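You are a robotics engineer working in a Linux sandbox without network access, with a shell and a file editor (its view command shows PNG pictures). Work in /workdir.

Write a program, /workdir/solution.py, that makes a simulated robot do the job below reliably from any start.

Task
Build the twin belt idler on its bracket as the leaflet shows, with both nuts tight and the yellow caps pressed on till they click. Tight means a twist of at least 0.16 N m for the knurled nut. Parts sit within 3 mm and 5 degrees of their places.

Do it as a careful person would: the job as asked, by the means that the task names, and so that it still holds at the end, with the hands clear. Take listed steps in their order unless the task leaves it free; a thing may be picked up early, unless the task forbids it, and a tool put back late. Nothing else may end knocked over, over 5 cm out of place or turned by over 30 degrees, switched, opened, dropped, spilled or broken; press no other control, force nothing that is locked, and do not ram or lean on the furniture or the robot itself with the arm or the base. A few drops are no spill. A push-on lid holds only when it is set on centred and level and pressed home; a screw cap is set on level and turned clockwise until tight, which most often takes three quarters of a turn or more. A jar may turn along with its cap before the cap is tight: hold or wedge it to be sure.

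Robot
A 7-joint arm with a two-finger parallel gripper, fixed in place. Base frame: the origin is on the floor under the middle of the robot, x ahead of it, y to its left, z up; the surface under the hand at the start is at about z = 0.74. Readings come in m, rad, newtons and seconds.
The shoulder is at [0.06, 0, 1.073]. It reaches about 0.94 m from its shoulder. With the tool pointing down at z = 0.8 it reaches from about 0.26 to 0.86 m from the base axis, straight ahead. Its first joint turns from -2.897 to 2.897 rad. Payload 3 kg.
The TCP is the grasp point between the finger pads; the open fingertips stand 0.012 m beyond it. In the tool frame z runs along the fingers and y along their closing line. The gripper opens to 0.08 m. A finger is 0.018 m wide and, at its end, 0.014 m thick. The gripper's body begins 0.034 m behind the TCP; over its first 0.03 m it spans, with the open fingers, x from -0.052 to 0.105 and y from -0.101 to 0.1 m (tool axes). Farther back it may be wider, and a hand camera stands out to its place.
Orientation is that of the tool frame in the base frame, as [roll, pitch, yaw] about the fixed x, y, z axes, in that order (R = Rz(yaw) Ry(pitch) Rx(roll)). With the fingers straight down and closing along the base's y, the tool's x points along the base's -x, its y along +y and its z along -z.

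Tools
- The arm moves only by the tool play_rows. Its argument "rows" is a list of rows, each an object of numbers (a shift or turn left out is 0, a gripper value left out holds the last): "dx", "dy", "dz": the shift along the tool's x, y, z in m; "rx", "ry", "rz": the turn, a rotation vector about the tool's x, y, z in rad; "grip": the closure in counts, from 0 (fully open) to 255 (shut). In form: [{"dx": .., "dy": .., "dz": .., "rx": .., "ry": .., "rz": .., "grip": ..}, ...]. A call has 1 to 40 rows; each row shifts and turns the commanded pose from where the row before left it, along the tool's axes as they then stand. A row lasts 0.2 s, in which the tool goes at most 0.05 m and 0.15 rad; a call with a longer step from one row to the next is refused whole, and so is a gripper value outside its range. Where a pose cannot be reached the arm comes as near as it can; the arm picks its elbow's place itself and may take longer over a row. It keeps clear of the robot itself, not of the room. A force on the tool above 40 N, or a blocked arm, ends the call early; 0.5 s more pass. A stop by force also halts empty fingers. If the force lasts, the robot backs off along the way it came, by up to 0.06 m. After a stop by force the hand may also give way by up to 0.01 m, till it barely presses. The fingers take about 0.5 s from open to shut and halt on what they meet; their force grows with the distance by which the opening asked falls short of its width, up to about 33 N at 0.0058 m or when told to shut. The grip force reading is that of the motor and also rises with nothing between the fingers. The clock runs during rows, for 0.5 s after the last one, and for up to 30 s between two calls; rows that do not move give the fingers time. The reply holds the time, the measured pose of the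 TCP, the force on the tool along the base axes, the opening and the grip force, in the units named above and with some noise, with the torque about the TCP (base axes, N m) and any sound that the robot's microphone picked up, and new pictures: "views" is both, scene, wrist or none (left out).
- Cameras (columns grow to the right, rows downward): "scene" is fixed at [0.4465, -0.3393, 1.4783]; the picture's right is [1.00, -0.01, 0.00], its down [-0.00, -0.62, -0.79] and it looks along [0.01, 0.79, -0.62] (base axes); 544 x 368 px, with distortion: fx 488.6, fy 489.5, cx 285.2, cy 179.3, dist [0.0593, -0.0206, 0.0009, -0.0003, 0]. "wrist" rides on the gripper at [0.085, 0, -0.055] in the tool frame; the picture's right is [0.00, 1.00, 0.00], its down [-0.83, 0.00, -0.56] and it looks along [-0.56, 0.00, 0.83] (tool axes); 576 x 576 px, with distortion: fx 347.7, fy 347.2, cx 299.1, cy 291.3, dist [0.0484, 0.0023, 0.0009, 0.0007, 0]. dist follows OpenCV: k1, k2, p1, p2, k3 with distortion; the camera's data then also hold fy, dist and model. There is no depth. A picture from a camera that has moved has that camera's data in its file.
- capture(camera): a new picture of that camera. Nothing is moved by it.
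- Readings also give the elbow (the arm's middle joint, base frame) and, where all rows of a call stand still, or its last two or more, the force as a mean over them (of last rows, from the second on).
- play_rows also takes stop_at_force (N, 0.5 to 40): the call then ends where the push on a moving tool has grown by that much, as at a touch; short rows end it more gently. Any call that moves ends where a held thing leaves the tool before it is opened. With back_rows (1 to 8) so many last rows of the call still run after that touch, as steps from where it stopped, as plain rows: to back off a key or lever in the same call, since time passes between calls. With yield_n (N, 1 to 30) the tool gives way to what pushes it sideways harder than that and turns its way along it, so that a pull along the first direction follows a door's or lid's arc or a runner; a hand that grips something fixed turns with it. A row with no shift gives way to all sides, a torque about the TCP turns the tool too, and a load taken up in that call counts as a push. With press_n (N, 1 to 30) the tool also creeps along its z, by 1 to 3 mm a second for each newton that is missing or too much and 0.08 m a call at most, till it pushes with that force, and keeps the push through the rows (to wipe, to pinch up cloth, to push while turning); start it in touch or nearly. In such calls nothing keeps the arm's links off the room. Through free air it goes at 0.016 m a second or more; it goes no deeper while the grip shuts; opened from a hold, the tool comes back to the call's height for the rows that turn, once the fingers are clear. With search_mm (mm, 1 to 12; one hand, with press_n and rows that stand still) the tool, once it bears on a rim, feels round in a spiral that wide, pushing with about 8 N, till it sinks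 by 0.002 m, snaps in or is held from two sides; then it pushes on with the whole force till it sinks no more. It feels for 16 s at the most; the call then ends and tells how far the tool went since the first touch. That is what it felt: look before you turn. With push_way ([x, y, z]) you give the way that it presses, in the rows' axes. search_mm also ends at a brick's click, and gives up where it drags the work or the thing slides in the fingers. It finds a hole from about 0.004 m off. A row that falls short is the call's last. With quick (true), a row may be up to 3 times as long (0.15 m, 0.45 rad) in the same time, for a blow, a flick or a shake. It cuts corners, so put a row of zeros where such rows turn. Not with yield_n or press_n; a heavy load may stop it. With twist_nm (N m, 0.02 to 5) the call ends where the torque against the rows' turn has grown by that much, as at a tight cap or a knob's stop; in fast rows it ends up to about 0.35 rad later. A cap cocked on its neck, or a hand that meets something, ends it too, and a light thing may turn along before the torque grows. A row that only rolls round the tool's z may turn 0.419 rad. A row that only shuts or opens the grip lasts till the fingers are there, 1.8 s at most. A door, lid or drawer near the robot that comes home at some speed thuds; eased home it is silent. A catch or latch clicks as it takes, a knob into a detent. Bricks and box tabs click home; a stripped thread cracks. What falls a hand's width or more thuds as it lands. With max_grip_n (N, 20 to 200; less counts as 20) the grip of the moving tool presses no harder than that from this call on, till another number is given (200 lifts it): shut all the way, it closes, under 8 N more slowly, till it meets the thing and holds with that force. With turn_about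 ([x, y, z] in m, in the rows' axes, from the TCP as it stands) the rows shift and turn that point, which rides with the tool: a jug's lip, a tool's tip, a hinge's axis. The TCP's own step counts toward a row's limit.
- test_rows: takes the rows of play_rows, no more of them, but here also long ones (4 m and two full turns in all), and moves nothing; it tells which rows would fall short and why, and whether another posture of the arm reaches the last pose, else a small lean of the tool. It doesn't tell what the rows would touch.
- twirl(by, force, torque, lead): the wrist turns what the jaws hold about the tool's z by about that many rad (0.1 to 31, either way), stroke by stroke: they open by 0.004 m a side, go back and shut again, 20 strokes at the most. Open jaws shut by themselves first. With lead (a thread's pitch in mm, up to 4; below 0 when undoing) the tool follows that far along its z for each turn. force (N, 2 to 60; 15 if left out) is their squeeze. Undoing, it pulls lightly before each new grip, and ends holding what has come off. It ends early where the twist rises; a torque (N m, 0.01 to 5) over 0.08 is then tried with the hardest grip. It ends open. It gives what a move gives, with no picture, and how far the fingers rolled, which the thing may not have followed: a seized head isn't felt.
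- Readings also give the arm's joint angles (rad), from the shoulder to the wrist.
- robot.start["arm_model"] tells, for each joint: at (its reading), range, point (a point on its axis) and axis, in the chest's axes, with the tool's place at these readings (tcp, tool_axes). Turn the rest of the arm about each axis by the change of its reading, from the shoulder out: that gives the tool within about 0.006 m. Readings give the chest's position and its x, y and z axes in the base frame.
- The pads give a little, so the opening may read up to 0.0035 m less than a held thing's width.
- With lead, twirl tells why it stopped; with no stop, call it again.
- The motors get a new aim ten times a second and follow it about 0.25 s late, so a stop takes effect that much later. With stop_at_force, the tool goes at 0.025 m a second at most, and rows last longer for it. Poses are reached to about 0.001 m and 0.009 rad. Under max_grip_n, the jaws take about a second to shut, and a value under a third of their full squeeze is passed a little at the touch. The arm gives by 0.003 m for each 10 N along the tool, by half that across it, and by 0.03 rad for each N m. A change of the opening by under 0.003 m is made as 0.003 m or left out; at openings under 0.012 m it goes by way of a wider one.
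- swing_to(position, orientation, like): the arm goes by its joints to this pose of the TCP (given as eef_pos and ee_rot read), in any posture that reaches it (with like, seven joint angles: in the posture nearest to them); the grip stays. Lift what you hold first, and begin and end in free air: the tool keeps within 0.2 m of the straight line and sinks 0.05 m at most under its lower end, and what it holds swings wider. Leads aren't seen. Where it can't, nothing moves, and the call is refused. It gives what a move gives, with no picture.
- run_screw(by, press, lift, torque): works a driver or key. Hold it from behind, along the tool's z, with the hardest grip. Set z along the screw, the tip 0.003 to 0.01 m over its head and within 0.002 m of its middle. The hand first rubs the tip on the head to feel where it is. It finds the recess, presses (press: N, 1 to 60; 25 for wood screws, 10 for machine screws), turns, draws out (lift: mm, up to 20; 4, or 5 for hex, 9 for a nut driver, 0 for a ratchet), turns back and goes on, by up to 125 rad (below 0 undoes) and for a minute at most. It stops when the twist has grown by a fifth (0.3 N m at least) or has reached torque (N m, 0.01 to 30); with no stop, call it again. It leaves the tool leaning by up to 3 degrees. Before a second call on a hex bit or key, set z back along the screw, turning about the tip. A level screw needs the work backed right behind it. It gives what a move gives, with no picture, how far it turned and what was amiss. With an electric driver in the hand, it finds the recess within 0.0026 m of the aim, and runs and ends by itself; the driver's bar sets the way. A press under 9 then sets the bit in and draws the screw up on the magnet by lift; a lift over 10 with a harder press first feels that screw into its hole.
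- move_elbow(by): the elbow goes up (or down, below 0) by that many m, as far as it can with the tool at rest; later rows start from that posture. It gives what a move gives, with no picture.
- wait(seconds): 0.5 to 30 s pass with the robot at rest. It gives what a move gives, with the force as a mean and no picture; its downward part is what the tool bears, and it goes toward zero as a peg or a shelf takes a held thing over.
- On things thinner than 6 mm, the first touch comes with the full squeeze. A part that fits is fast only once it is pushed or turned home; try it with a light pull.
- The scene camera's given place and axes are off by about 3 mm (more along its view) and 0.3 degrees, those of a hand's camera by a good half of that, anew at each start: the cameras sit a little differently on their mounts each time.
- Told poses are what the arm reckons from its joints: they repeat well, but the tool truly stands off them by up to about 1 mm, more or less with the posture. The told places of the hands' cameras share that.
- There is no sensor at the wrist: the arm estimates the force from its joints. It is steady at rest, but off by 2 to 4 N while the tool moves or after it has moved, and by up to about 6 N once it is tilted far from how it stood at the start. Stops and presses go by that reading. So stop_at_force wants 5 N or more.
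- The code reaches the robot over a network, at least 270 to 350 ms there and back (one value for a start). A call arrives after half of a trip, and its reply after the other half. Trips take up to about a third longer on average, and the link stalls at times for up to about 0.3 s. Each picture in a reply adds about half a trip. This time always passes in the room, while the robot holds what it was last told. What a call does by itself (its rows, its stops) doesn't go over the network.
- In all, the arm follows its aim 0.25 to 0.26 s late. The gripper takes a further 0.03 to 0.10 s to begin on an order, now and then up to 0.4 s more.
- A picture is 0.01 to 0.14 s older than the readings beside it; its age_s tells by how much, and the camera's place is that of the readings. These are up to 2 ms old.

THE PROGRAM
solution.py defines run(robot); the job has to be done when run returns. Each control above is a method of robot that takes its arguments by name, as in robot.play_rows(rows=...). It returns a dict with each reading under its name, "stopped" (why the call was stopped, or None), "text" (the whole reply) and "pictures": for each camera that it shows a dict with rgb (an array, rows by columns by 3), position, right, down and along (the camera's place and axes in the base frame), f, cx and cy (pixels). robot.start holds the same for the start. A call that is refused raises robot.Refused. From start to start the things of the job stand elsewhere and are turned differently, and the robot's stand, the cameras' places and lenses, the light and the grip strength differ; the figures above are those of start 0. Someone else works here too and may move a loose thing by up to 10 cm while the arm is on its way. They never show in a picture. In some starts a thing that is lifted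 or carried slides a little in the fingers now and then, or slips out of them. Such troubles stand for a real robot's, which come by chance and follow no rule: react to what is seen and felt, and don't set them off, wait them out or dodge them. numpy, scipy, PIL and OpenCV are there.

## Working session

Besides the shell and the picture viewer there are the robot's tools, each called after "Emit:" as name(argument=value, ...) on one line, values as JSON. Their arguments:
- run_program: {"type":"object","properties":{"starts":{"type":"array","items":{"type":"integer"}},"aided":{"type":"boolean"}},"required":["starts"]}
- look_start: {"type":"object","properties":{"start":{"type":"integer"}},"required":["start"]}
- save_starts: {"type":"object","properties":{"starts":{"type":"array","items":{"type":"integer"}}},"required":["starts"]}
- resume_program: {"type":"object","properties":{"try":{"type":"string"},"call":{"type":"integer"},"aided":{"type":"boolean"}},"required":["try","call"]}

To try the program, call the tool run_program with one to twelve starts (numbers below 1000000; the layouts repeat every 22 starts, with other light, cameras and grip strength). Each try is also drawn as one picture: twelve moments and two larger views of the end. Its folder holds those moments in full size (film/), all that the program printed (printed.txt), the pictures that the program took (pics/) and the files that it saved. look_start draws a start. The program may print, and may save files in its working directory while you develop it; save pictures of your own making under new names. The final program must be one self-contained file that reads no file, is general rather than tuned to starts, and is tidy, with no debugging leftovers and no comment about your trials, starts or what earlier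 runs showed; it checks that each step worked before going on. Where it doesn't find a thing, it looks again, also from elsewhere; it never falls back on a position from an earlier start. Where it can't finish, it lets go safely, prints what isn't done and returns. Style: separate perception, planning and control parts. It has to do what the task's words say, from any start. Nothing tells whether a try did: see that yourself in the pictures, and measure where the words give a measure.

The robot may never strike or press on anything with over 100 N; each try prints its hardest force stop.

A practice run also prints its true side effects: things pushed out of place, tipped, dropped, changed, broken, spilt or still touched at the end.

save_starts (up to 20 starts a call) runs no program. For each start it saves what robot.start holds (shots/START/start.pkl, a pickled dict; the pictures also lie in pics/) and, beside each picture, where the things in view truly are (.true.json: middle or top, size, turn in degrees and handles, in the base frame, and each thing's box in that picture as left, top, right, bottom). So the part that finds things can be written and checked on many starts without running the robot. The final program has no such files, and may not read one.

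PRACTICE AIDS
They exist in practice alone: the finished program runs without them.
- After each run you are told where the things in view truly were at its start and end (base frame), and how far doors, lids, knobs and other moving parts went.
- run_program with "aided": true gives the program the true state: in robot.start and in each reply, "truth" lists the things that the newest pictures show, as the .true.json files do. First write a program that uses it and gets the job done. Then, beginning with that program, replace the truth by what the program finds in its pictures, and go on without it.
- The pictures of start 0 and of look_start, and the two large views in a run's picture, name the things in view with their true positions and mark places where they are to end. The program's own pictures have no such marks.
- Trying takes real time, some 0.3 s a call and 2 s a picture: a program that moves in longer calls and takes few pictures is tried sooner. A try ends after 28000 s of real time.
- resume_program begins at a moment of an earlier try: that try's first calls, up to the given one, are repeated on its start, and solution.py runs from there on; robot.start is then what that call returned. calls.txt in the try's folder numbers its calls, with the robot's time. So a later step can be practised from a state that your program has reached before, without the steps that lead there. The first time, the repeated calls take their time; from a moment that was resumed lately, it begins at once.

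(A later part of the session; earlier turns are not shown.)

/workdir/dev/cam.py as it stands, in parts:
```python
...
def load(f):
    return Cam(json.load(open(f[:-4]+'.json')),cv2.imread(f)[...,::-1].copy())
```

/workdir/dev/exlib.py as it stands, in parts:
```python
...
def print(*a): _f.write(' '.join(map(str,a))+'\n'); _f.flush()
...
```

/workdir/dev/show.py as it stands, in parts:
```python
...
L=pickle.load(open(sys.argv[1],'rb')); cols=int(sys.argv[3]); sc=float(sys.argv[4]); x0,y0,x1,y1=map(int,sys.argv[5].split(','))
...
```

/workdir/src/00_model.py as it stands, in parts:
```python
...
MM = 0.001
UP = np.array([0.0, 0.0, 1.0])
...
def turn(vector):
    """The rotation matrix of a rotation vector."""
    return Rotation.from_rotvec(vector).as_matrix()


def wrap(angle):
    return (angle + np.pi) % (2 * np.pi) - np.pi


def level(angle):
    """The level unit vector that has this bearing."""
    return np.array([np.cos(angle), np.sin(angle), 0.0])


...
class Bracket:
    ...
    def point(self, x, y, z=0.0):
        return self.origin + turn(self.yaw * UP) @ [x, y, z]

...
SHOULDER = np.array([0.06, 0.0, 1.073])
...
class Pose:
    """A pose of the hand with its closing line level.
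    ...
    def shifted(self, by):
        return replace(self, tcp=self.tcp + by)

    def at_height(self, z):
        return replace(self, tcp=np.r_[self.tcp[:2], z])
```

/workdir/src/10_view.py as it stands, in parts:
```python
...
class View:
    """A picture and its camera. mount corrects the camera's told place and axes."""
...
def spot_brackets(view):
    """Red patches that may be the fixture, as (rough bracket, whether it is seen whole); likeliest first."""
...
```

```bash
cd /workdir && cat dev/exlib.py && cat dev/show.py && cat dev/mont.py && cat solution.py | head -150; nproc; free -g
```

```text
import numpy as np, json, pickle
from scipy.spatial.transform import Rotation as Rot
_f=open('log.txt','w')
def print(*a): _f.write(' '.join(map(str,a))+'\n'); _f.flush()
np.set_printoptions(precision=4,suppress=True,linewidth=200)
DOWN=np.diag([-1.,1,-1])
def Rz(a): return Rot.from_euler('z',a).as_matrix()
def Ry(a): return Rot.from_euler('y',a).as_matrix()
def Rx(a): return Rot.from_euler('x',a).as_matrix()
class Arm:
    def __init__(s,robot):
        s.r=robot; s.last=robot.start; s.log=[s.last]; s.sync()
    def sync(s):
        s.p=np.array(s.last['eef_pos'],float); s.R=Rot.from_euler('xyz',s.last['ee_rot']).as_matrix()
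    def call(s,name,tag='',**kw):
        s.last=r=getattr(s.r,name)(**kw); r['tag']=tag; s.log.append(r); s.sync()
        std=('clock','eef_pos','ee_rot','contact_force','mean force','torque','gripper_width','grip_force','joint angles','elbow','joints allow','chest')
        ex=[l for l in r['text'].split('\n') if not l.startswith(std)]
        print(len(s.log)-1,tag,r['eef_pos'],'F',r['contact_force'],'T',r['torque'][2],'q7',r['joint angles'][6],'w',r['gripper_width'],r['grip_force'],ex)
        return r
    def go(s,p,R=None,views='none',still=2,step=0.04,tag='',grip=None,blind=False,**kw):
        p=np.array(p,float); R=s.R if R is None else R
        rv=Rot.from_matrix(s.R.T@R).as_rotvec()
        n=max(1,int(np.ceil(np.linalg.norm(p-s.p)/step)),int(np.ceil(np.linalg.norm(rv)/0.12)))
        rows=[];Rc=s.R.copy()
        for i in range(n):
            d=Rc.T@((p-s.p)/n); w=rv/n
            rows.append(dict(dx=d[0],dy=d[1],dz=d[2],rx=w[0],ry=w[1],rz=w[2]))
            Rc=Rc@Rot.from_rotvec(w).as_matrix()
        if grip is not None: rows[0]['grip']=grip
        rows+=[dict(dx=0.)]*still
        r=s.call('play_rows',tag+' %.4f'%p[2],rows=rows,views=views,**kw)
        if not r['stopped'] and 'press_n' not in kw:
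            g=0.0 if blind else 0.5
            s.p=p+g*(s.p-p); s.R=R@Rot.from_rotvec(0.6*g*Rot.from_matrix(R.T@s.R).as_rotvec()).as_matrix()
        return r
    def grip(s,g,n=4,**kw):
        p,R=s.p,s.R; r=s.call('play_rows','grip%d'%g,rows=[dict(grip=g)]+[dict(dx=0.)]*n,**kw); s.p,s.R=p,R; return r
    def save(s): pickle.dump(s.log,open('log.pkl','wb'))

def cnt(w): return int(np.clip(round(255*(1-w/0.08)),0,255))
BR=np.array([0.74071,0.04933,0.7629])
def at(y,z=0): return BR+Rz(-0.002)@np.array([0,y,z])
Z=np.array([0,0,1.])
def pick(a,xy,dia,tip,R=DOWN):
    p=np.array([xy[0],xy[1],0.748+tip+0.012])
    a.go([a.p[0],a.p[1],0.885],R); a.go([xy[0],xy[1],0.86],R,grip=cnt(dia+0.014))
    a.go(p+0.05*Z,R,'wrist',tag='hover'); a.go(p,R,'wrist',step=0.015,tag='down'); a.grip(255,views='wrist'); a.go([p[0],p[1],0.885],R,step=0.03)
def put(a,y,tip,ztop,zend,R=DOWN,f=7):
    o=(tip+0.012)*Z
    a.go(np.r_[at(y)[:2],0.885],R)
    a.go(at(y,ztop+0.006)+o,R,'wrist',step=0.02,tag='above')
    a.go(at(y,zend)+o,R,'wrist',step=0.002,tag='insert',stop_at_force=f,blind=True)
def release(a,dia):
    a.grip(cnt(dia+0.012),views='wrist'); a.go(a.p+0.03*Z,step=0.01,views='wrist',tag='up')
def press(a,n,k=10,**kw):
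    a.call('play_rows','press%d'%n,rows=[dict(dx=0.)]*k,press_n=n,views='wrist',**kw)
import sys,pickle,cv2,numpy as np
# show.py log out cols scale crop(x0,y0,x1,y1) idx...
L=pickle.load(open(sys.argv[1],'rb')); cols=int(sys.argv[3]); sc=float(sys.argv[4]); x0,y0,x1,y1=map(int,sys.argv[5].split(','))
ims=[]
for k in sys.argv[6:]:
    cam='wrist'
    if k[0]=='s': cam='scene';k=k[1:]
    im=L[int(k)]['pictures'][cam]['rgb'][...,::-1]
    if cam=='wrist': im=im[y0:y1,x0:x1][::-1,::-1]
    im=cv2.resize(im,None,fx=sc,fy=sc,interpolation=cv2.INTER_CUBIC)
    im=((im/255.)**0.8*255).astype(np.uint8)
    cv2.putText(im,k,(3,16),0,0.6,(0,255,255),2); ims.append(im)
h=max(i.shape[0] for i in ims); w=max(i.shape[1] for i in ims)
M=np.zeros(((len(ims)+cols-1)//cols*h,cols*w,3),np.uint8)
for k,i in enumerate(ims): M[k//cols*h:k//cols*h+i.shape[0],k%cols*w:k%cols*w+i.shape[1]]=i
cv2.imwrite(sys.argv[2],M)
import sys, cv2, numpy as np
out=sys.argv[1]; cols=int(sys.argv[2]); sc=float(sys.argv[3]); fs=sys.argv[4:]
ims=[cv2.imread(f) for f in fs]
ims=[cv2.resize(i,None,fx=sc,fy=sc,interpolation=cv2.INTER_CUBIC if sc>1 else cv2.INTER_AREA) for i in ims]
h=max(i.shape[0] for i in ims); w=max(i.shape[1] for i in ims)
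rows=(len(ims)+cols-1)//cols
M=np.zeros((rows*h,cols*w,3),np.uint8)
for k,(i,f) in enumerate(zip(ims,fs)):
    cv2.putText(i,f[-30:],(3,14),0,0.45,(0,255,255),1)
    M[k//cols*h:k//cols*h+i.shape[0],k%cols*w:k%cols*w+i.shape[1]]=i
cv2.imwrite(out,M)
import numpy as np, json, pickle
from scipy.spatial.transform import Rotation as Rot
_f=open('log.txt','w')
def print(*a): _f.write(' '.join(map(str,a))+'\n'); _f.flush()
np.set_printoptions(precision=4,suppress=True,linewidth=200)
DOWN=np.diag([-1.,1,-1])
def Rz(a): return Rot.from_euler('z',a).as_matrix()
def Ry(a): return Rot.from_euler('y',a).as_matrix()
def Rx(a): return Rot.from_euler('x',a).as_matrix()
class Arm:
    def __init__(s,robot):
        s.r=robot; s.last=robot.start; s.log=[s.last]; s.sync()
    def sync(s):
        s.p=np.array(s.last['eef_pos'],float); s.R=Rot.from_euler('xyz',s.last['ee_rot']).as_matrix()
    def call(s,name,tag='',**kw):
        s.last=r=getattr(s.r,name)(**kw); r['tag']=tag; s.log.append(r); s.sync()
        std=('clock','eef_pos','ee_rot','contact_force','mean force','torque','gripper_width','grip_force','joint angles','elbow','joints allow','chest')
        ex=[l for l in r['text'].split('\n') if not l.startswith(std)]
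        print(len(s.log)-1,tag,r['eef_pos'],'F',r['contact_force'],'T',r['torque'][2],'q7',r['joint angles'][6],'w',r['gripper_width'],r['grip_force'],ex)
        return r
    def go(s,p,R=None,views='none',still=2,step=0.04,tag='',grip=None,blind=False,**kw):
        p=np.array(p,float); R=s.R if R is None else R
        rv=Rot.from_matrix(s.R.T@R).as_rotvec()
        n=max(1,int(np.ceil(np.linalg.norm(p-s.p)/step)),int(np.ceil(np.linalg.norm(rv)/0.12)))
        rows=[];Rc=s.R.copy()
        for i in range(n):
            d=Rc.T@((p-s.p)/n); w=rv/n
            rows.append(dict(dx=d[0],dy=d[1],dz=d[2],rx=w[0],ry=w[1],rz=w[2]))
            Rc=Rc@Rot.from_rotvec(w).as_matrix()
        if grip is not None: rows[0]['grip']=grip
        rows+=[dict(dx=0.)]*still
        r=s.call('play_rows',tag+' %.4f'%p[2],rows=rows,views=views,**kw)
        if not r['stopped'] and 'press_n' not in kw:
            g=0.0 if blind else 0.5
            s.p=p+g*(s.p-p); s.R=R@Rot.from_rotvec(0.6*g*Rot.from_matrix(R.T@s.R).as_rotvec()).as_matrix()
        return r
    def grip(s,g,n=4,**kw):
        p,R=s.p,s.R; r=s.call('play_rows','grip%d'%g,rows=[dict(grip=g)]+[dict(dx=0.)]*n,**kw); s.p,s.R=p,R; return r
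    def save(s): pickle.dump(s.log,open('log.pkl','wb'))

def cnt(w): return int(np.clip(round(255*(1-w/0.08)),0,255))
BR=np.array([0.74071,0.04933,0.7629])
def at(y,z=0): return BR+Rz(-0.002)@np.array([0,y,z])
Z=np.array([0,0,1.])
def pick(a,xy,dia,tip,R=DOWN):
    p=np.array([xy[0],xy[1],0.748+tip+0.012])
    a.go([a.p[0],a.p[1],0.885],R); a.go([xy[0],xy[1],0.86],R,grip=cnt(dia+0.014))
    a.go(p+0.05*Z,R,'wrist',tag='hover'); a.go(p,R,'wrist',step=0.015,tag='down'); a.grip(255,views='wrist'); a.go([p[0],p[1],0.885],R,step=0.03)
def put(a,y,tip,ztop,zend,R=DOWN,f=7):
    o=(tip+0.012)*Z
    a.go(np.r_[at(y)[:2],0.885],R)
    a.go(at(y,ztop+0.006)+o,R,'wrist',step=0.02,tag='above')
    a.go(at(y,zend)+o,R,'wrist',step=0.002,tag='insert',stop_at_force=f,blind=True)
def release(a,dia):
    a.grip(cnt(dia+0.012),views='wrist'); a.go(a.p+0.03*Z,step=0.01,views='wrist',tag='up')
def press(a,n,k=10,**kw):
    a.call('play_rows','press%d'%n,rows=[dict(dx=0.)]*k,press_n=n,views='wrist',**kw)
def run(robot):
    a=Arm(robot)
    S=dict(dx=0.)
    def pose(az,tilt): # az: azimuth of camera side; tilt>0: camera side up
        return Rz(az)@Ry(-tilt)@Rz(np.pi)@DOWN
    def turn_to(az0,az1,p,tilt):
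        a.go(p,pose((az0+az1)/2,tilt),still=0); a.go(p,pose(az1,tilt),still=0)
    def job(xy,h,dia,tilt,azp,y,z0,z1,g):
        az=np.arctan2(xy[1],xy[0]-.06)+2*np.pi; R=pose(az,tilt)
        o=np.array([0,0,h-0.004])-R@np.array([0,0,0.006])
        p=np.r_[xy,0.7485]+o
        a.go(p-R@[0,0,0.09],R,grip=cnt(dia+0.014)); a.go(p-R@[0,0,0.04],R,'wrist',tag='hover'); a.go(p,R,'wrist',step=0.015,tag='down'); a.grip(g,views='wrist')
        a.go(p-R@[0,0,0.06],R,'wrist',step=0.02,tag='lift'); 
        a.go([0.72,p[1]*0.7,0.89],R)
        t=at(y); R=pose(azp,tilt); o=np.array([0,0,h-0.004])-R@np.array([0,0,0.006])
        turn_to(az,azp,np.r_[t[:2],0.89],tilt)
        a.go(at(y,z0+0.006)+o,R,'both',step=0.02,tag='above')
        a.go(at(y,z1-0.002)+o,R,'wrist',step=0.004,tag='insert',stop_at_force=7,blind=True)
        a.go(at(y,z1-0.006)+o,R,'wrist',step=0.004,tag='insert',stop_at_force=15,blind=True)
        a.grip(cnt(dia+0.012),views='wrist'); a.go(np.r_[a.p[:2],0.89],views='wrist',tag='up')
    turn_to(np.pi,2*np.pi,[0.65,0.2,0.92],0)
    job((0.781,0.408),0.021,0.03,0.24,2*np.pi-0.95,0.094,0,-0.012,cnt(0.025))
    a.go([0.7,-0.2,0.9],pose(-0.4,0.35))
    job((0.841,-0.334),0.026,0.022,0.45,2*np.pi-0.95,0.094,0.009,-0.009,255)
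    a.go([0.55,-0.1,1.05],pose(-1.5,0),grip=255)
    c=robot.start['pictures']['scene']; C=c['position']+0.42*c['along']
    for k,(z,x) in enumerate(((c['down'],c['right']),(c['down'],c['along']),(c['down'],-c['along']),(c['right'],c['down']),(c['along'],c['right']),(-c['along'],c['right']))):
        R=np.c_[x,np.cross(z,x),z]
        try:
            a.call('swing_to','swing',position=list(C+0.06*z),orientation=list(Rot.from_matrix(R).as_euler('xyz')))
            a.call('play_rows','look',rows=[S],views='scene')
        except robot.Refused as e: print(e)
    a.save()
2
               total        used        free      shared  buff/cache   available
Mem:               3           0           3           0           0           3
Swap:              0           0           0
```

```bash
cd /workdir && python3 dev/show.py runs/005_start8/log.pkl pics/a.png 3 1.0 0,0,576,576 1 41 43 49 52 55 && ls shots/0 shots/0/pics && python3 -c "
import json;print(json.dumps(json.load(open('shots/0/pics/'+sorted(__import__('os').listdir('shots/0/pics'))[2])))[:900])"
```

```text
shots/0:
pics
start.pkl

shots/0/pics:
000_scene.json
000_scene.png
000_scene.true.json
000_wrist.json
000_wrist.png
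000_wrist.true.json
{"time_s": 0.0, "things": [{"name": "spacer ring", "centre": [0.086, 0.781, 0.753], "size": [0.024, 0.024, 0.01], "yaw": -63.0, "tilt": 0, "foot_top_z": [0.748, 0.758], "box": [147, 129, 157, 137]}, {"name": "ball bearing", "centre": [0.154, 0.824, 0.753], "size": [0.032, 0.032, 0.01], "yaw": -63.0, "tilt": 0, "foot_top_z": [0.748, 0.758], "box": [173, 120, 185, 130]}, {"name": "ball bearing", "centre": [0.209, 0.713, 0.753], "size": [0.032, 0.032, 0.01], "yaw": -63.0, "tilt": 0, "foot_top_z": [0.748, 0.758], "box": [188, 143, 200, 153]}, {"name": "distance tube", "centre": [0.139, 0.674, 0.755], "size": [0.018, 0.018, 0.014], "yaw": -63.0, "tilt": 0, "foot_top_z": [0.748, 0.762], "box": [159, 151, 168, 159]}, {"name": "plain pulley", "centre": [0.732, 0.394, 0.764], "size": [0.056, 0.056, 0.032], "yaw": -69.0, "tilt": 0, "foot_top_z": [0.748, 0.78], "box": [407, 217, 437, 246]}, {"name"
```

View /workdir/pics/a.png

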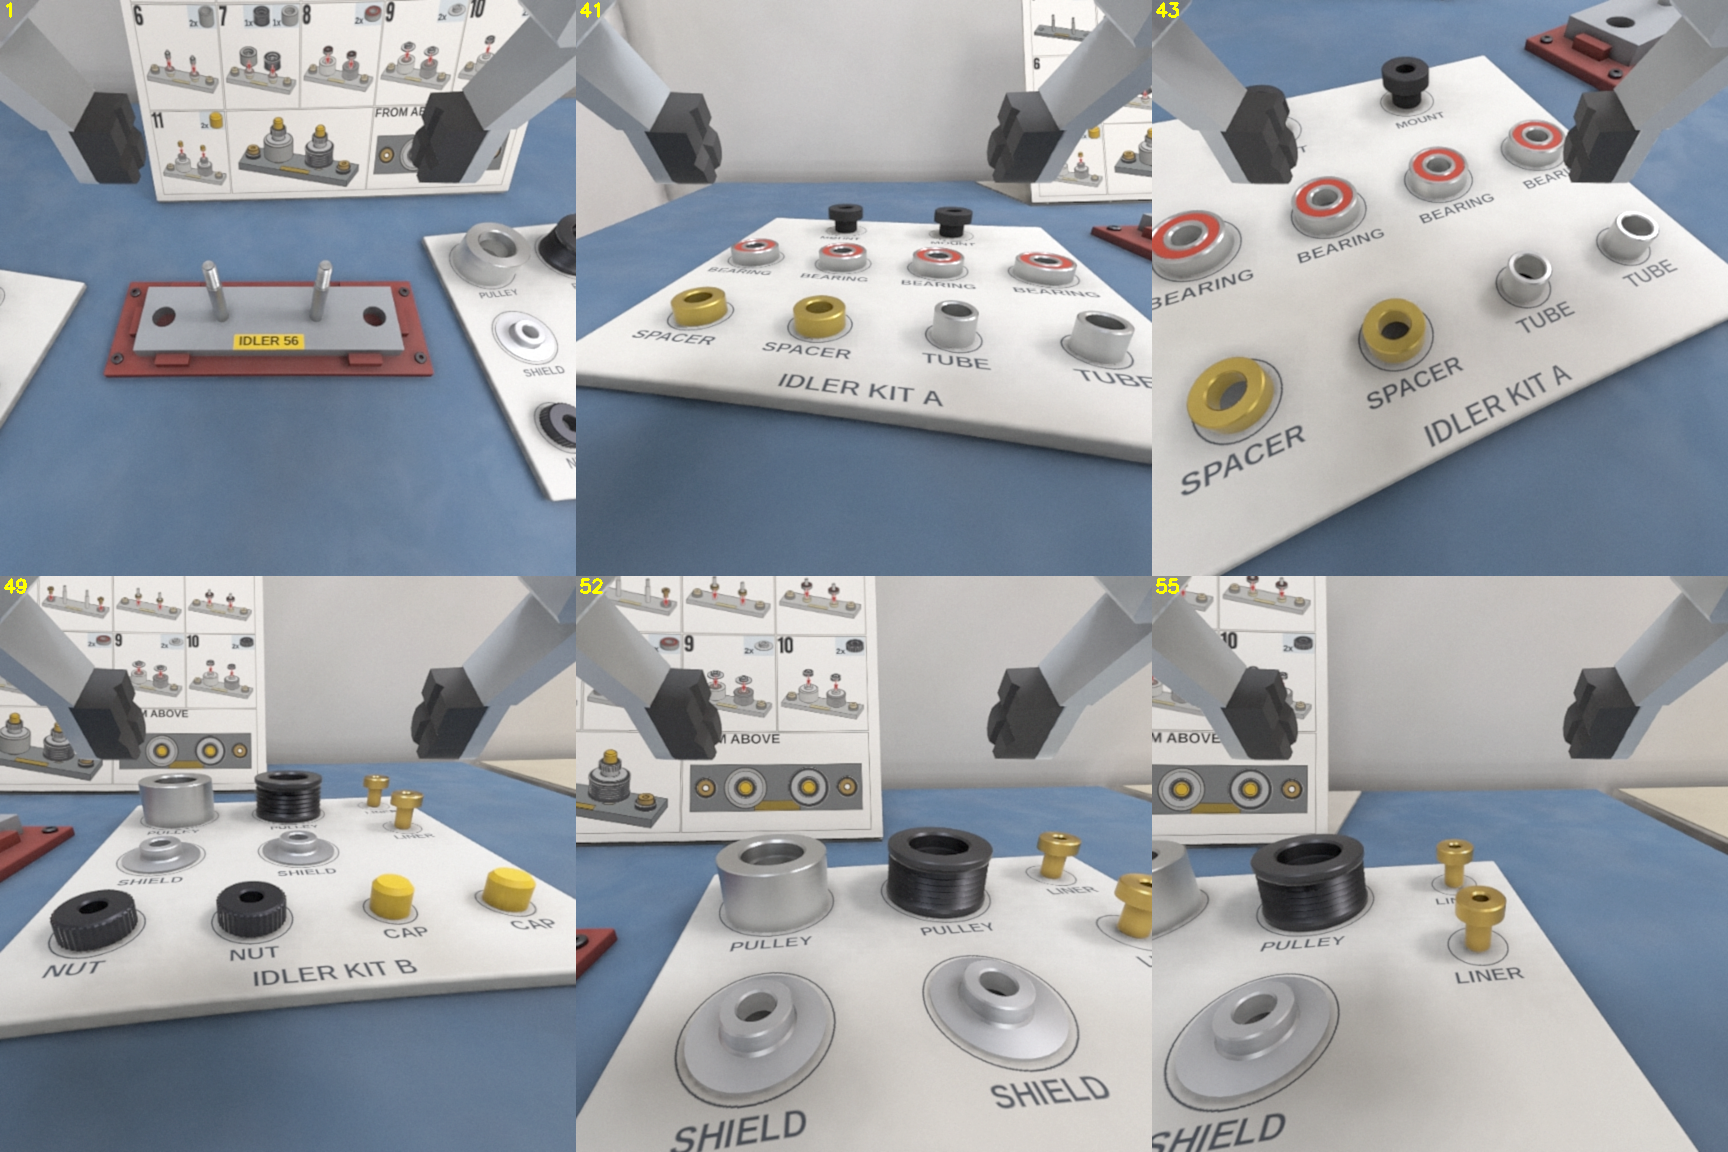

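View /workdir/start0/pics/000_scene.png

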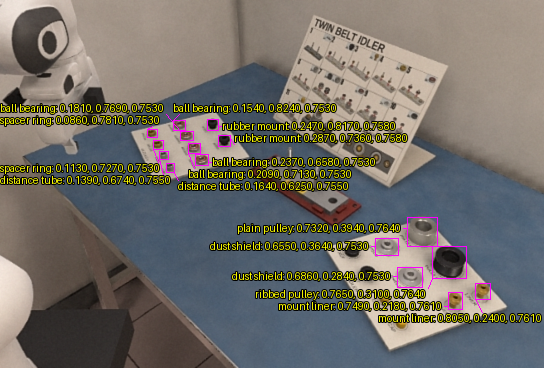

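```bash
cd /workdir && cat > src/40_arm.py <<'EOF'


# =============================================================================
# Control
# =============================================================================

ROW_SECONDS, MOST_ROWS, ROW_TURN, ROW_ROLL = 0.2, 40, 0.14, 0.41
STILL = {"dx": 0.0}


def row(shift, rotation=(0.0, 0.0, 0.0)):
    return dict(zip(("dx", "dy", "dz", "rx", "ry", "rz"), map(float, (*shift, *rotation))))


def grip_row(opening):
    return {"grip": int(np.clip(round(255 * (1 - opening / FULL_OPENING)), 0, 255))}


class Arm:
    """Moves the hand through poses. Rows count from the robot's last aim, so that aim is tracked here."""

    def __init__(self, robot):
        self.robot, self.reading = robot, robot.start
        self.aim_tcp, self.aim_axes = self.tcp, self.axes
        wound = bearing(self.tcp) + np.pi - self.reading["joint angles"][6]
        self.pose = Pose(self.tcp, wound + wrap(np.arctan2(self.axes[1, 0], self.axes[0, 0]) - wound))

    @property
    def tcp(self):
        return np.array(self.reading["eef_pos"], float)

    @property
    def axes(self):
        return Rotation.from_euler("xyz", self.reading["ee_rot"]).as_matrix()

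    @property
    def opening(self):
        return self.reading["gripper_width"]

    def play(self, rows, **options):
        """Play rows and follow the aim along. Tells whether they ran to their end."""
        self.reading = self.robot.play_rows(rows=rows, **options)
        for step in rows:
            self.aim_tcp = self.aim_tcp + self.aim_axes @ [step.get(key, 0.0) for key in ("dx", "dy", "dz")]
            self.aim_axes = self.aim_axes @ turn([step.get(key, 0.0) for key in ("rx", "ry", "rz")])
        miss, twist = self.tcp - self.aim_tcp, Rotation.from_matrix(self.aim_axes.T @ self.axes).as_rotvec()
        arrived = not self.reading["stopped"] and np.linalg.norm(miss) < 6 * MM and np.linalg.norm(twist) < 0.05
        self.aim_tcp = self.aim_tcp + (0.5 if arrived else 1.0) * miss
        self.aim_axes = self.aim_axes @ turn((0.3 if np.linalg.norm(twist) < 0.03 else 1.0) * twist)
        if not arrived:
            side = self.axes[:, 0]
            heading = self.pose.heading + wrap(np.arctan2(side[1], side[0]) - self.pose.heading)
            self.pose = Pose(self.tcp, heading, np.arcsin(side[2]))
        return arrived

    def move(self, *poses, speed=0.2, opening=None, **options):
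        """Go through the poses in turn and come to rest. Tells whether the hand got there."""
        steps = steps_through([self.pose, *poses], speed * ROW_SECONDS, ROW_TURN - 0.02)
        while steps:
            batch, steps = steps[:MOST_ROWS - 2], steps[MOST_ROWS - 2:]
            rows, tcp, axes = [], self.aim_tcp, self.aim_axes
            for pose in batch:
                rows.append(row((pose.tcp - tcp) @ axes, Rotation.from_matrix(axes.T @ pose.axes).as_rotvec()))
                tcp, axes = pose.tcp, pose.axes
            if opening is not None:
                rows[0].update(grip_row(opening))
            self.pose = batch[-1]
            if not self.play(rows + [STILL] * 2, **(dict(options, views="none") if steps else options)):
                return False
        return True
EOF
cat > dev/proxy.py <<'EOF'


# ---- development wrapper ----
import pickle as _pickle, time as _time, builtins as _bi, traceback as _tb
_logf = open('log.txt', 'w')
np.set_printoptions(precision=4, suppress=True, linewidth=220)
def dbg(*a):
    _logf.write(' '.join(map(str, a)) + '\n'); _logf.flush()
class _Proxy:
    def __init__(s, r):
        s._r = r; s.start = r.start; s.Refused = r.Refused; s.log = [r.start]; s.t0 = _time.time()
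    def __getattr__(s, name):
        f = getattr(s._r, name)
        def call(**kw):
            r = f(**kw); r['kw'] = {k: v for k, v in kw.items()}; s.log.append(r)
            std = ('clock', 'eef_pos', 'ee_rot', 'contact_force', 'mean force', 'torque', 'gripper_width', 'grip_force', 'joint angles', 'elbow', 'joints allow', 'chest', 'truth')
            ex = [l[:160] for l in r['text'].split('\n') if not l.startswith(std)]
            if 'eef_pos' in r:
                dbg('  #%d' % (len(s.log) - 1), 't%.0f/%.0f' % (r['clock'], _time.time() - s.t0), len(kw.get('rows', ())), {k: v for k, v in kw.items() if k != 'rows'} or '', r['eef_pos'], 'F', r['contact_force'], 'T', r['torque'][2], 'q7', r['joint angles'][6], 'w', r['gripper_width'], r['grip_force'], ex or '')
            else:
                dbg('  #%d' % (len(s.log) - 1), name, kw)
            return r
        return call
_run = run
def run(robot):
    global _P
    _P = _Proxy(robot)
    try:
        _run(_P)
    except Exception:
        dbg(_tb.format_exc()); _bi.print(_tb.format_exc()[-600:])
    finally:
        _pickle.dump(_P.log, open('log.pkl', 'wb'))
def tag(**kw):
    _P.log[-1].setdefault('tags', {}).update(kw)
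EOF
cat > dev/collect.py <<'EOF'

FULL_OPENING=0.08
def bearing(p): return np.arctan2(p[1]-SHOULDER[1],p[0]-SHOULDER[0])
def steps_through(poses, most_shift, most_turn):
    steps=[]
    for a,b in zip(poses,poses[1:]):
        n=max(1,int(np.ceil(max(np.linalg.norm(b.tcp-a.tcp)/most_shift,np.hypot(b.heading-a.heading,b.lean-a.lean)/most_turn))))
        steps+=[Pose(a.tcp+t*(b.tcp-a.tcp),a.heading+t*(b.heading-a.heading),a.lean+t*(b.lean-a.lean)) for t in np.arange(1,n+1)/n]
    return steps
def run(robot):
    arm=Arm(robot)
    b=spot_brackets(View(robot.start['pictures']['scene']))[0][0]
    az=bearing(b.origin); b=Bracket(b.origin,az+wrap(2*(b.yaw-az))/2)
    things={}
    def note():
        t=arm.reading['truth']; t=t['things'] if isinstance(t,dict) else t
        for k in t: things[(k['name'],round(k['centre'][0],2),round(k['centre'][1],2))]=k
    note()
    for x,y,z,h,l in ((-.08,0,.19,0,0),(-.03,-.02,.12,.8,0),(-.03,.02,.12,-.8,0),(0,0,.125,0,.35),(-.09,0,.11,0,-.25)):
        arm.move(Pose(b.point(x,y,z),b.yaw+np.pi+h,l),views='wrist'); tag(kind='calib')
    def polar(r,a,z): return np.r_[(SHOULDER+r*level(a))[:2],z]
    def visit(name,tip,lean=0.):
        c=[k for k in things.values() if name in k['name']]
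        if not c: dbg('none',name); return
        c.sort(key=lambda k:np.linalg.norm((k['centre']-SHOULDER)[:2])*(-1 if lean else 1))
        p=np.r_[c[0]['centre'][:2],.7485+tip+.012]; r=np.linalg.norm((p-SHOULDER)[:2])
        h=bearing(p)+(2*np.pi if lean else np.pi)
        if not lean and r>.793: lean=-.23
        P=Pose(p,h,lean)
        if lean>0: P=P.shifted(-P.axes@[-.003,0,.007]-.012*UP)
        arm.move(arm.pose.at_height(max(arm.pose.tcp[2],.85)),P.at_height(.85),P.shifted(.05*UP),opening=c[0]['size'][0]+.016,views='wrist'); tag(kind='hover',thing=c[0])
        arm.move(P,speed=.06,views='wrist'); tag(kind='down',thing=c[0])
    for r,da in ((.62,.3),(.66,.58)):
        arm.move(Pose(polar(r,az+da,.99),az+da+np.pi),views='wrist'); tag(kind='survey'); note()
    for n,t in (('spacer',.002),('tube',.005),('bearing',.002)): visit(n,t)
    for r,da in ((.58,-.3),(.66,-.58)):
        arm.move(arm.pose.at_height(max(arm.pose.tcp[2],.9)),Pose(polar(r,az+da,.99),az+da+np.pi),views='wrist',opening=.08); tag(kind='survey'); note()
    for n,t in (('nut',.003),('cap',.006),('shield',.004),('plain',.022),('ribbed',.022)): visit(n,t)
    arm.move(arm.pose.at_height(.88),Pose(polar(.65,az-.55,.9),az-.55+1.5*np.pi),Pose(polar(.7,az-.55,.9),az-.55+2*np.pi,.6))
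    visit('liner',.022,.6)
    arm.move(arm.pose.at_height(.88),Pose(polar(.7,az-.4,.9),az-.4+2*np.pi,.6),Pose(polar(.7,az+.4,.9),az+.4+2*np.pi,.6))
    visit('rubber',.0165,.6)
EOF
cat src/00_model.py src/10_view.py src/40_arm.py dev/collect.py dev/proxy.py > solution.py && python3 -c "import ast;ast.parse(open('solution.py').read())"; python3 -c "
import pickle;L=pickle.load(open('runs/005_start8/log.pkl','rb'));print(type(L[49]['truth']),[k['name'] for k in L[49]['truth']]); print(L[49].keys()); print(L[49]['pictures']['wrist'].keys())"; df -h . | tail -1
```

```text
<class 'list'> ['spacer ring', 'ball bearing', 'ball bearing', 'distance tube', 'plain pulley', 'dust shield', 'rubber mount', 'mount liner', 'spacer ring', 'ball bearing', 'ball bearing', 'distance tube', 'ribbed pulley', 'dust shield', 'rubber mount', 'mount liner']
dict_keys(['stopped', 'text', 'clock', 'eef_pos', 'ee_rot', 'contact_force', 'mean force', 'torque', 'gripper_width', 'grip_force', 'joint angles', 'elbow', "joints allow a turn about the tool's z of", 'chest position', 'chest axes', 'truth', 'pictures', 'tag'])
dict_keys(['position', 'right', 'down', 'along', 'f', 'cx', 'cy', 'fy', 'dist', 'model', 'age_s', 'rgb'])
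/dev/vda        252G  1.7G   80G   3% /
```

Emit:
run_program(starts=[43,23,29], aided=true)

```text
start 43: the program ran to its end; ended at 84 s after 27 calls; force stops 0; side effects: none; picture: runs/012_start43/film.png
truly, at the start (base frame, m): spacer ring middle [0.061, 0.699, 0.753], turned -46.0 degrees; ball bearing middle [0.113, 0.761, 0.753], turned -46.0 degrees; ball bearing middle [0.199, 0.672, 0.753], turned -46.0 degrees; distance tube middle [0.144, 0.613, 0.755], turned -46.0 degrees; plain pulley middle [0.73, 0.437, 0.764], turned -43.0 degrees; dust shield middle [0.674, 0.376, 0.753], turned -43.0 degrees; rubber mount middle [0.204, 0.782, 0.758], turned -46.0 degrees; mount liner middle [0.863, 0.33, 0.761], turned -43.0 degrees; spacer ring middle [0.102, 0.656, 0.753], turned -46.0 degrees; ball bearing middle [0.156, 0.716, 0.753], turned -46.0 degrees; ball bearing middle [0.242, 0.627, 0.753], turned -46.0 degrees; distance tube middle [0.182, 0.574, 0.755], turned -46.0 degrees; ribbed pulley middle [0.796, 0.376, 0.764], turned -43.0 degrees; dust shield middle [0.736, 0.319, 0.753], turned -43.0 degrees; rubber mount middle [0.266, 0.717, 0.758], turned -46.0 degrees; mount liner middle [0.822, 0.286, 0.761], turned -43.0 degrees
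truly, at the end (base frame, m): spacer ring middle [0.061, 0.699, 0.753], turned -46.0 degrees; ball bearing middle [0.113, 0.761, 0.753], turned -46.0 degrees; plain pulley middle [0.73, 0.437, 0.764], turned -43.0 degrees; dust shield middle [0.674, 0.376, 0.753], turned -43.0 degrees; rubber mount middle [0.204, 0.782, 0.758], turned -46.0 degrees; mount liner middle [0.863, 0.33, 0.761], turned -43.0 degrees; spacer ring middle [0.102, 0.656, 0.753], turned -46.0 degrees; ribbed pulley middle [0.796, 0.376, 0.764], turned -43.0 degrees; dust shield middle [0.736, 0.319, 0.753], turned -43.0 degrees; rubber mount middle [0.266, 0.717, 0.758], turned -46.0 degrees; mount liner middle [0.822, 0.286, 0.761], turned -43.0 degrees; knurled nut middle [0.615, 0.33, 0.754], turned -43.0 degrees; thread cap middle [0.708, 0.244, 0.755], turned -43.0 degrees; knurled nut middle [0.662, 0.287, 0.754], turned -43.0 degrees; thread cap middle [0.749, 0.207, 0.755], turned -43.0 degrees; bearing parts board middle [0.174, 0.69, 0.744], turned -46.0 degrees

start 23: the program ran to its end; ended at 83 s after 27 calls; force stops 0; side effects: none; picture: runs/012_start23/film.png
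truly, at the start (base frame, m): spacer ring middle [0.103, 0.747, 0.753], turned -44.0 degrees; ball bearing middle [0.153, 0.81, 0.753], turned -44.0 degrees; ball bearing middle [0.242, 0.725, 0.753], turned -44.0 degrees; distance tube middle [0.19, 0.664, 0.755], turned -44.0 degrees; plain pulley middle [0.646, 0.423, 0.764], turned -46.0 degrees; dust shield middle [0.586, 0.366, 0.753], turned -46.0 degrees; rubber mount middle [0.243, 0.835, 0.758], turned -44.0 degrees; mount liner middle [0.772, 0.308, 0.761], turned -46.0 degrees; spacer ring middle [0.147, 0.706, 0.753], turned -44.0 degrees; ball bearing middle [0.198, 0.768, 0.753], turned -44.0 degrees; ball bearing middle [0.287, 0.682, 0.753], turned -44.0 degrees; distance tube middle [0.23, 0.626, 0.755], turned -44.0 degrees; ribbed pulley middle [0.708, 0.358, 0.764], turned -46.0 degrees; dust shield middle [0.645, 0.305, 0.753], turned -46.0 degrees; rubber mount middle [0.308, 0.773, 0.758], turned -44.0 degrees; mount liner middle [0.728, 0.267, 0.761], turned -46.0 degrees
truly, at the end (base frame, m): spacer ring middle [0.103, 0.747, 0.753], turned -44.0 degrees; ball bearing middle [0.153, 0.81, 0.753], turned -44.0 degrees; plain pulley middle [0.646, 0.423, 0.764], turned -46.0 degrees; dust shield middle [0.586, 0.366, 0.753], turned -46.0 degrees; rubber mount middle [0.243, 0.835, 0.758], turned -44.0 degrees; mount liner middle [0.772, 0.308, 0.761], turned -46.0 degrees; ball bearing middle [0.198, 0.768, 0.753], turned -44.0 degrees; ribbed pulley middle [0.708, 0.358, 0.764], turned -46.0 degrees; dust shield middle [0.645, 0.305, 0.753], turned -46.0 degrees; rubber mount middle [0.308, 0.773, 0.758], turned -44.0 degrees; mount liner middle [0.728, 0.267, 0.761], turned -46.0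 degrees; knurled nut middle [0.525, 0.324, 0.754], turned -46.0 degrees; thread cap middle [0.612, 0.232, 0.755], turned -46.0 degrees; knurled nut middle [0.569, 0.278, 0.754], turned -46.0 degrees; thread cap middle [0.65, 0.192, 0.755], turned -46.0 degrees; bearing parts board middle [0.217, 0.743, 0.744], turned -44.0 degrees

start 29: the program ran to its end; ended at 81 s after 27 calls; force stops 0; side effects: none; picture: runs/012_start29/film.png
truly, at the start (base frame, m): spacer ring middle [0.104, 0.745, 0.753], turned -36.0 degrees; ball bearing middle [0.144, 0.815, 0.753], turned -36.0 degrees; ball bearing middle [0.245, 0.742, 0.753], turned -36.0 degrees; distance tube middle [0.201, 0.675, 0.755], turned -36.0 degrees; plain pulley middle [0.675, 0.389, 0.764], turned -42.0 degrees; dust shield middle [0.62, 0.328, 0.753], turned -42.0 degrees; rubber mount middle [0.23, 0.851, 0.758], turned -36.0 degrees; mount liner middle [0.81, 0.285, 0.761], turned -42.0 degrees; spacer ring middle [0.153, 0.71, 0.753], turned -36.0 degrees; ball bearing middle [0.195, 0.778, 0.753], turned -36.0 degrees; ball bearing middle [0.295, 0.706, 0.753], turned -36.0 degrees; distance tube middle [0.246, 0.643, 0.755], turned -36.0 degrees; ribbed pulley middle [0.742, 0.329, 0.764], turned -42.0 degrees; dust shield middle [0.684, 0.271, 0.753], turned -42.0 degrees; rubber mount middle [0.303, 0.798, 0.758], turned -36.0 degrees; mount liner middle [0.77, 0.24, 0.761], turned -42.0 degrees
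truly, at the end (base frame, m): spacer ring middle [0.104, 0.745, 0.753], turned -36.0 degrees; ball bearing middle [0.144, 0.815, 0.753], turned -36.0 degrees; ball bearing middle [0.24, 0.746, 0.753], turned -44.0 degrees; rubber mount middle [0.23, 0.851, 0.758], turned -36.0 degrees; spacer ring middle [0.153, 0.71, 0.753], turned -36.0 degrees; ball bearing middle [0.195, 0.778, 0.753], turned -36.0 degrees; rubber mount middle [0.303, 0.798, 0.758], turned -36.0 degrees; bearing parts board middle [0.217, 0.756, 0.744], turned -36.0 degrees; idler bracket middle [0.488, 0.559, 0.793], turned -45.0 degrees
```

```bash
cd /workdir && ls runs && cut -c1-210 runs/*_start43/log.txt
```

```text
002_start1
004_start8
005_start8
006_start8
007_start8
008_start8
009_start8
010_start8
011_start8
012_start23
012_start29
012_start43
  #1 t3/1 9 {'views': 'wrist'} [0.4026, 0.5315, 0.9517] F [1.6, -0.8, 0.3] T -0.09 q7 0.258 w 0.0799 0.0 
  #2 t6/3 9 {'views': 'wrist'} [0.4525, 0.5533, 0.8822] F [-0.7, -0.4, 0.3] T -0.02 q7 -0.52 w 0.0799 0.1 
  #3 t10/5 16 {'views': 'wrist'} [0.4241, 0.5816, 0.8823] F [-1.4, -1.7, 0.3] T -0.03 q7 0.997 w 0.0799 0.0 
  #4 t13/6 10 {'views': 'wrist'} [0.4594, 0.5879, 0.8867] F [-0.9, 0.5, 0.2] T 0.13 q7 0.197 w 0.0799 0.0 
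  #5 t16/8 7 {'views': 'wrist'} [0.3957, 0.5245, 0.8716] F [2.1, -2.1, 0.2] T 0.0 q7 0.382 w 0.0799 0.2 
  #6 t18/10 8 {'views': 'wrist'} [0.2405, 0.593, 0.99] F [-0.3, 0.2, 1.3] T -0.24 q7 0.072 w 0.0799 0.0 
  #7 t21/11 7 {'views': 'wrist'} [0.0705, 0.6603, 0.9892] F [1.1, -1.5, 0.4] T -0.2 q7 0.119 w 0.0799 0.0 
  #8 t23/12 8 {'views': 'wrist'} [0.1021, 0.6555, 0.8118] F [0.5, -0.1, 0.7] T -0.05 q7 0.169 w 0.0401 0.0 
  #9 t26/14 7 {'views': 'wrist'} [0.1024, 0.6556, 0.7626] F [-0.6, -0.9, 2.4] T -0.05 q7 0.194 w 0.0401 0.0 
  #10 t29/15 9 {'views': 'wrist'} [0.1819, 0.5737, 0.8157] F [-1.1, 0.6, 1.6] T -0.01 q7 0.168 w 0.034 0.0 
  #11 t31/17 7 {'views': 'wrist'} [0.182, 0.5739, 0.7658] F [-0.6, -0.9, 2.5] T 0.08 q7 0.182 w 0.034 0.1 
  #12 t34/18 9 {'views': 'wrist'} [0.2425, 0.627, 0.8127] F [0.6, 0.0, 0.8] T 0.04 q7 0.136 w 0.0479 0.0 
  #13 t37/19 7 {'views': 'wrist'} [0.242, 0.6274, 0.7626] F [-0.1, -0.8, 0.4] T 0.18 q7 0.152 w 0.0479 0.0 
  #14 t41/21 16 {'views': 'wrist'} [0.5126, 0.3619, 0.9911] F [-0.2, -1.1, 0.7] T -0.2 q7 0.005 w 0.0799 0.0 
  #15 t44/23 8 {'views': 'wrist'} [0.6687, 0.2531, 0.9909] F [0.2, -1.2, -0.5] T -0.15 q7 -0.031 w 0.0799 0.1 
none nut
none cap
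  #16 t46/24 9 {'views': 'wrist'} [0.6747, 0.3755, 0.8145] F [-0.1, -2.1, 1.4] T -0.04 q7 -0.017 w 0.0619 0.1 
  #17 t49/26 7 {'views': 'wrist'} [0.6739, 0.376, 0.7646] F [0.6, -0.5, 2.7] T 0.04 q7 -0.016 w 0.0619 0.0 
  #18 t52/27 9 {'views': 'wrist'} [0.7304, 0.4361, 0.8326] F [1.7, 0.8, 3.1] T 0.12 q7 -0.01 w 0.0721 0.0 
  #19 t54/29 7 {'views': 'wrist'} [0.7299, 0.4369, 0.7827] F [0.8, -0.5, 1.2] T -0.08 q7 -0.009 w 0.0721 0.0 
  #20 t57/30 8 {'views': 'wrist'} [0.7957, 0.3756, 0.8328] F [-0.9, -1.0, 1.1] T 0.1 q7 -0.01 w 0.0721 0.0 
  #21 t60/32 7 {'views': 'wrist'} [0.7954, 0.3761, 0.7829] F [0.8, -0.8, 2.2] T 0.09 q7 -0.009 w 0.0721 0.1 
  #22 t67/34 33  [0.6976, 0.2881, 0.9006] F [1.0, -2.4, 4.0] T 0.12 q7 -2.389 w 0.0721 0.2 
  #23 t70/36 9 {'views': 'wrist'} [0.8619, 0.3293, 0.8279] F [1.2, -2.8, 5.4] T 0.09 q7 -2.791 w 0.0381 0.1 
  #24 t73/37 7 {'views': 'wrist'} [0.8616, 0.3301, 0.7777] F [0.6, -1.8, 3.5] T 0.1 q7 -2.81 w 0.0381 0.1 
  #25 t79/39 25  [0.1976, 0.6886, 0.9001] F [-1.3, -1.4, 0.4] T -0.24 q7 -2.244 w 0.0381 0.1 
  #26 t81/40 7 {'views': 'wrist'} [0.2051, 0.7815, 0.8225] F [0.1, -3.2, 2.4] T -0.03 q7 -2.41 w 0.0459 0.0 
  #27 t84/41 7 {'views': 'wrist'} [0.2044, 0.7812, 0.7724] F [1.4, -2.8, 1.8] T 0.26 q7 -2.36 w 0.0459 0.0 
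```

```bash
cd /workdir && python3 - <<'EOF'
s=open('dev/collect.py').read()
s=s.replace("tag(kind='hover',thing=c[0])","tag(kind='hover',thing=c[0]); note()")
s=s.replace("(('nut',.003),('cap',.006),('shield',.004),('plain',.022),('ribbed',.022))","(('shield',.004),('nut',.003),('cap',.006),('plain',.022),('ribbed',.022))")
open('dev/collect.py','w').write(s)
EOF
cat src/00_model.py src/10_view.py src/40_arm.py dev/collect.py dev/proxy.py > solution.py; python3 dev/show.py runs/012_start29/log.pkl pics/a.png 4 0.8 0,0,576,576 1 2 4 5 6 7 12 13 14 23 26 27; python3 -c "
import pickle;L=pickle.load(open('runs/012_start29/log.pkl','rb'))
for i,r in enumerate(L): print(i,len(r['truth']),[k['centre'][:2] for k in r['truth'] if 'ball' in k['name']], set(k['name'] for k in r['truth'])-set(k['name'] for k in L[0]['truth']))"
```

```text
0 16 [[0.144, 0.815], [0.245, 0.742], [0.195, 0.778], [0.295, 0.706]] set()
1 16 [[0.144, 0.815], [0.245, 0.742], [0.195, 0.778], [0.295, 0.706]] set()
2 16 [[0.144, 0.815], [0.245, 0.742], [0.195, 0.778], [0.295, 0.706]] set()
3 16 [[0.144, 0.815], [0.245, 0.742], [0.195, 0.778], [0.295, 0.706]] set()
4 16 [[0.144, 0.815], [0.245, 0.742], [0.195, 0.778], [0.295, 0.706]] set()
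5 16 [[0.144, 0.815], [0.245, 0.742], [0.195, 0.778], [0.295, 0.706]] set()
6 16 [[0.144, 0.815], [0.245, 0.742], [0.195, 0.778], [0.295, 0.706]] set()
7 16 [[0.144, 0.815], [0.245, 0.742], [0.195, 0.778], [0.295, 0.706]] set()
8 16 [[0.144, 0.815], [0.245, 0.742], [0.195, 0.778], [0.295, 0.706]] set()
9 16 [[0.144, 0.815], [0.245, 0.742], [0.195, 0.778], [0.295, 0.706]] set()
10 16 [[0.144, 0.815], [0.245, 0.742], [0.195, 0.778], [0.295, 0.706]] set()
11 16 [[0.144, 0.815], [0.245, 0.742], [0.195, 0.778], [0.295, 0.706]] set()
12 16 [[0.144, 0.815], [0.245, 0.742], [0.195, 0.778], [0.295, 0.706]] set()
13 16 [[0.144, 0.815], [0.245, 0.742], [0.195, 0.778], [0.295, 0.706]] set()
14 16 [[0.144, 0.815], [0.24, 0.746], [0.195, 0.778], [0.295, 0.706]] set()
15 16 [[0.144, 0.815], [0.24, 0.746], [0.195, 0.778], [0.295, 0.706]] set()
16 16 [[0.144, 0.815], [0.24, 0.746], [0.195, 0.778], [0.295, 0.706]] set()
17 16 [[0.144, 0.815], [0.24, 0.746], [0.195, 0.778], [0.295, 0.706]] set()
18 16 [[0.144, 0.815], [0.24, 0.746], [0.195, 0.778], [0.295, 0.706]] set()
19 16 [[0.144, 0.815], [0.24, 0.746], [0.195, 0.778], [0.295, 0.706]] set()
20 16 [[0.144, 0.815], [0.24, 0.746], [0.195, 0.778], [0.295, 0.706]] set()
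21 16 [[0.144, 0.815], [0.24, 0.746], [0.195, 0.778], [0.295, 0.706]] set()
22 16 [[0.144, 0.815], [0.24, 0.746], [0.195, 0.778], [0.295, 0.706]] set()
23 16 [[0.144, 0.815], [0.24, 0.746], [0.195, 0.778], [0.295, 0.706]] set()
24 16 [[0.144, 0.815], [0.24, 0.746], [0.195, 0.778], [0.295, 0.706]] set()
25 16 [[0.144, 0.815], [0.24, 0.746], [0.195, 0.778], [0.295, 0.706]] set()
26 16 [[0.144, 0.815], [0.24, 0.746], [0.195, 0.778], [0.295, 0.706]] set()
27 16 [[0.144, 0.815], [0.24, 0.746], [0.195, 0.778], [0.295, 0.706]] set()
```

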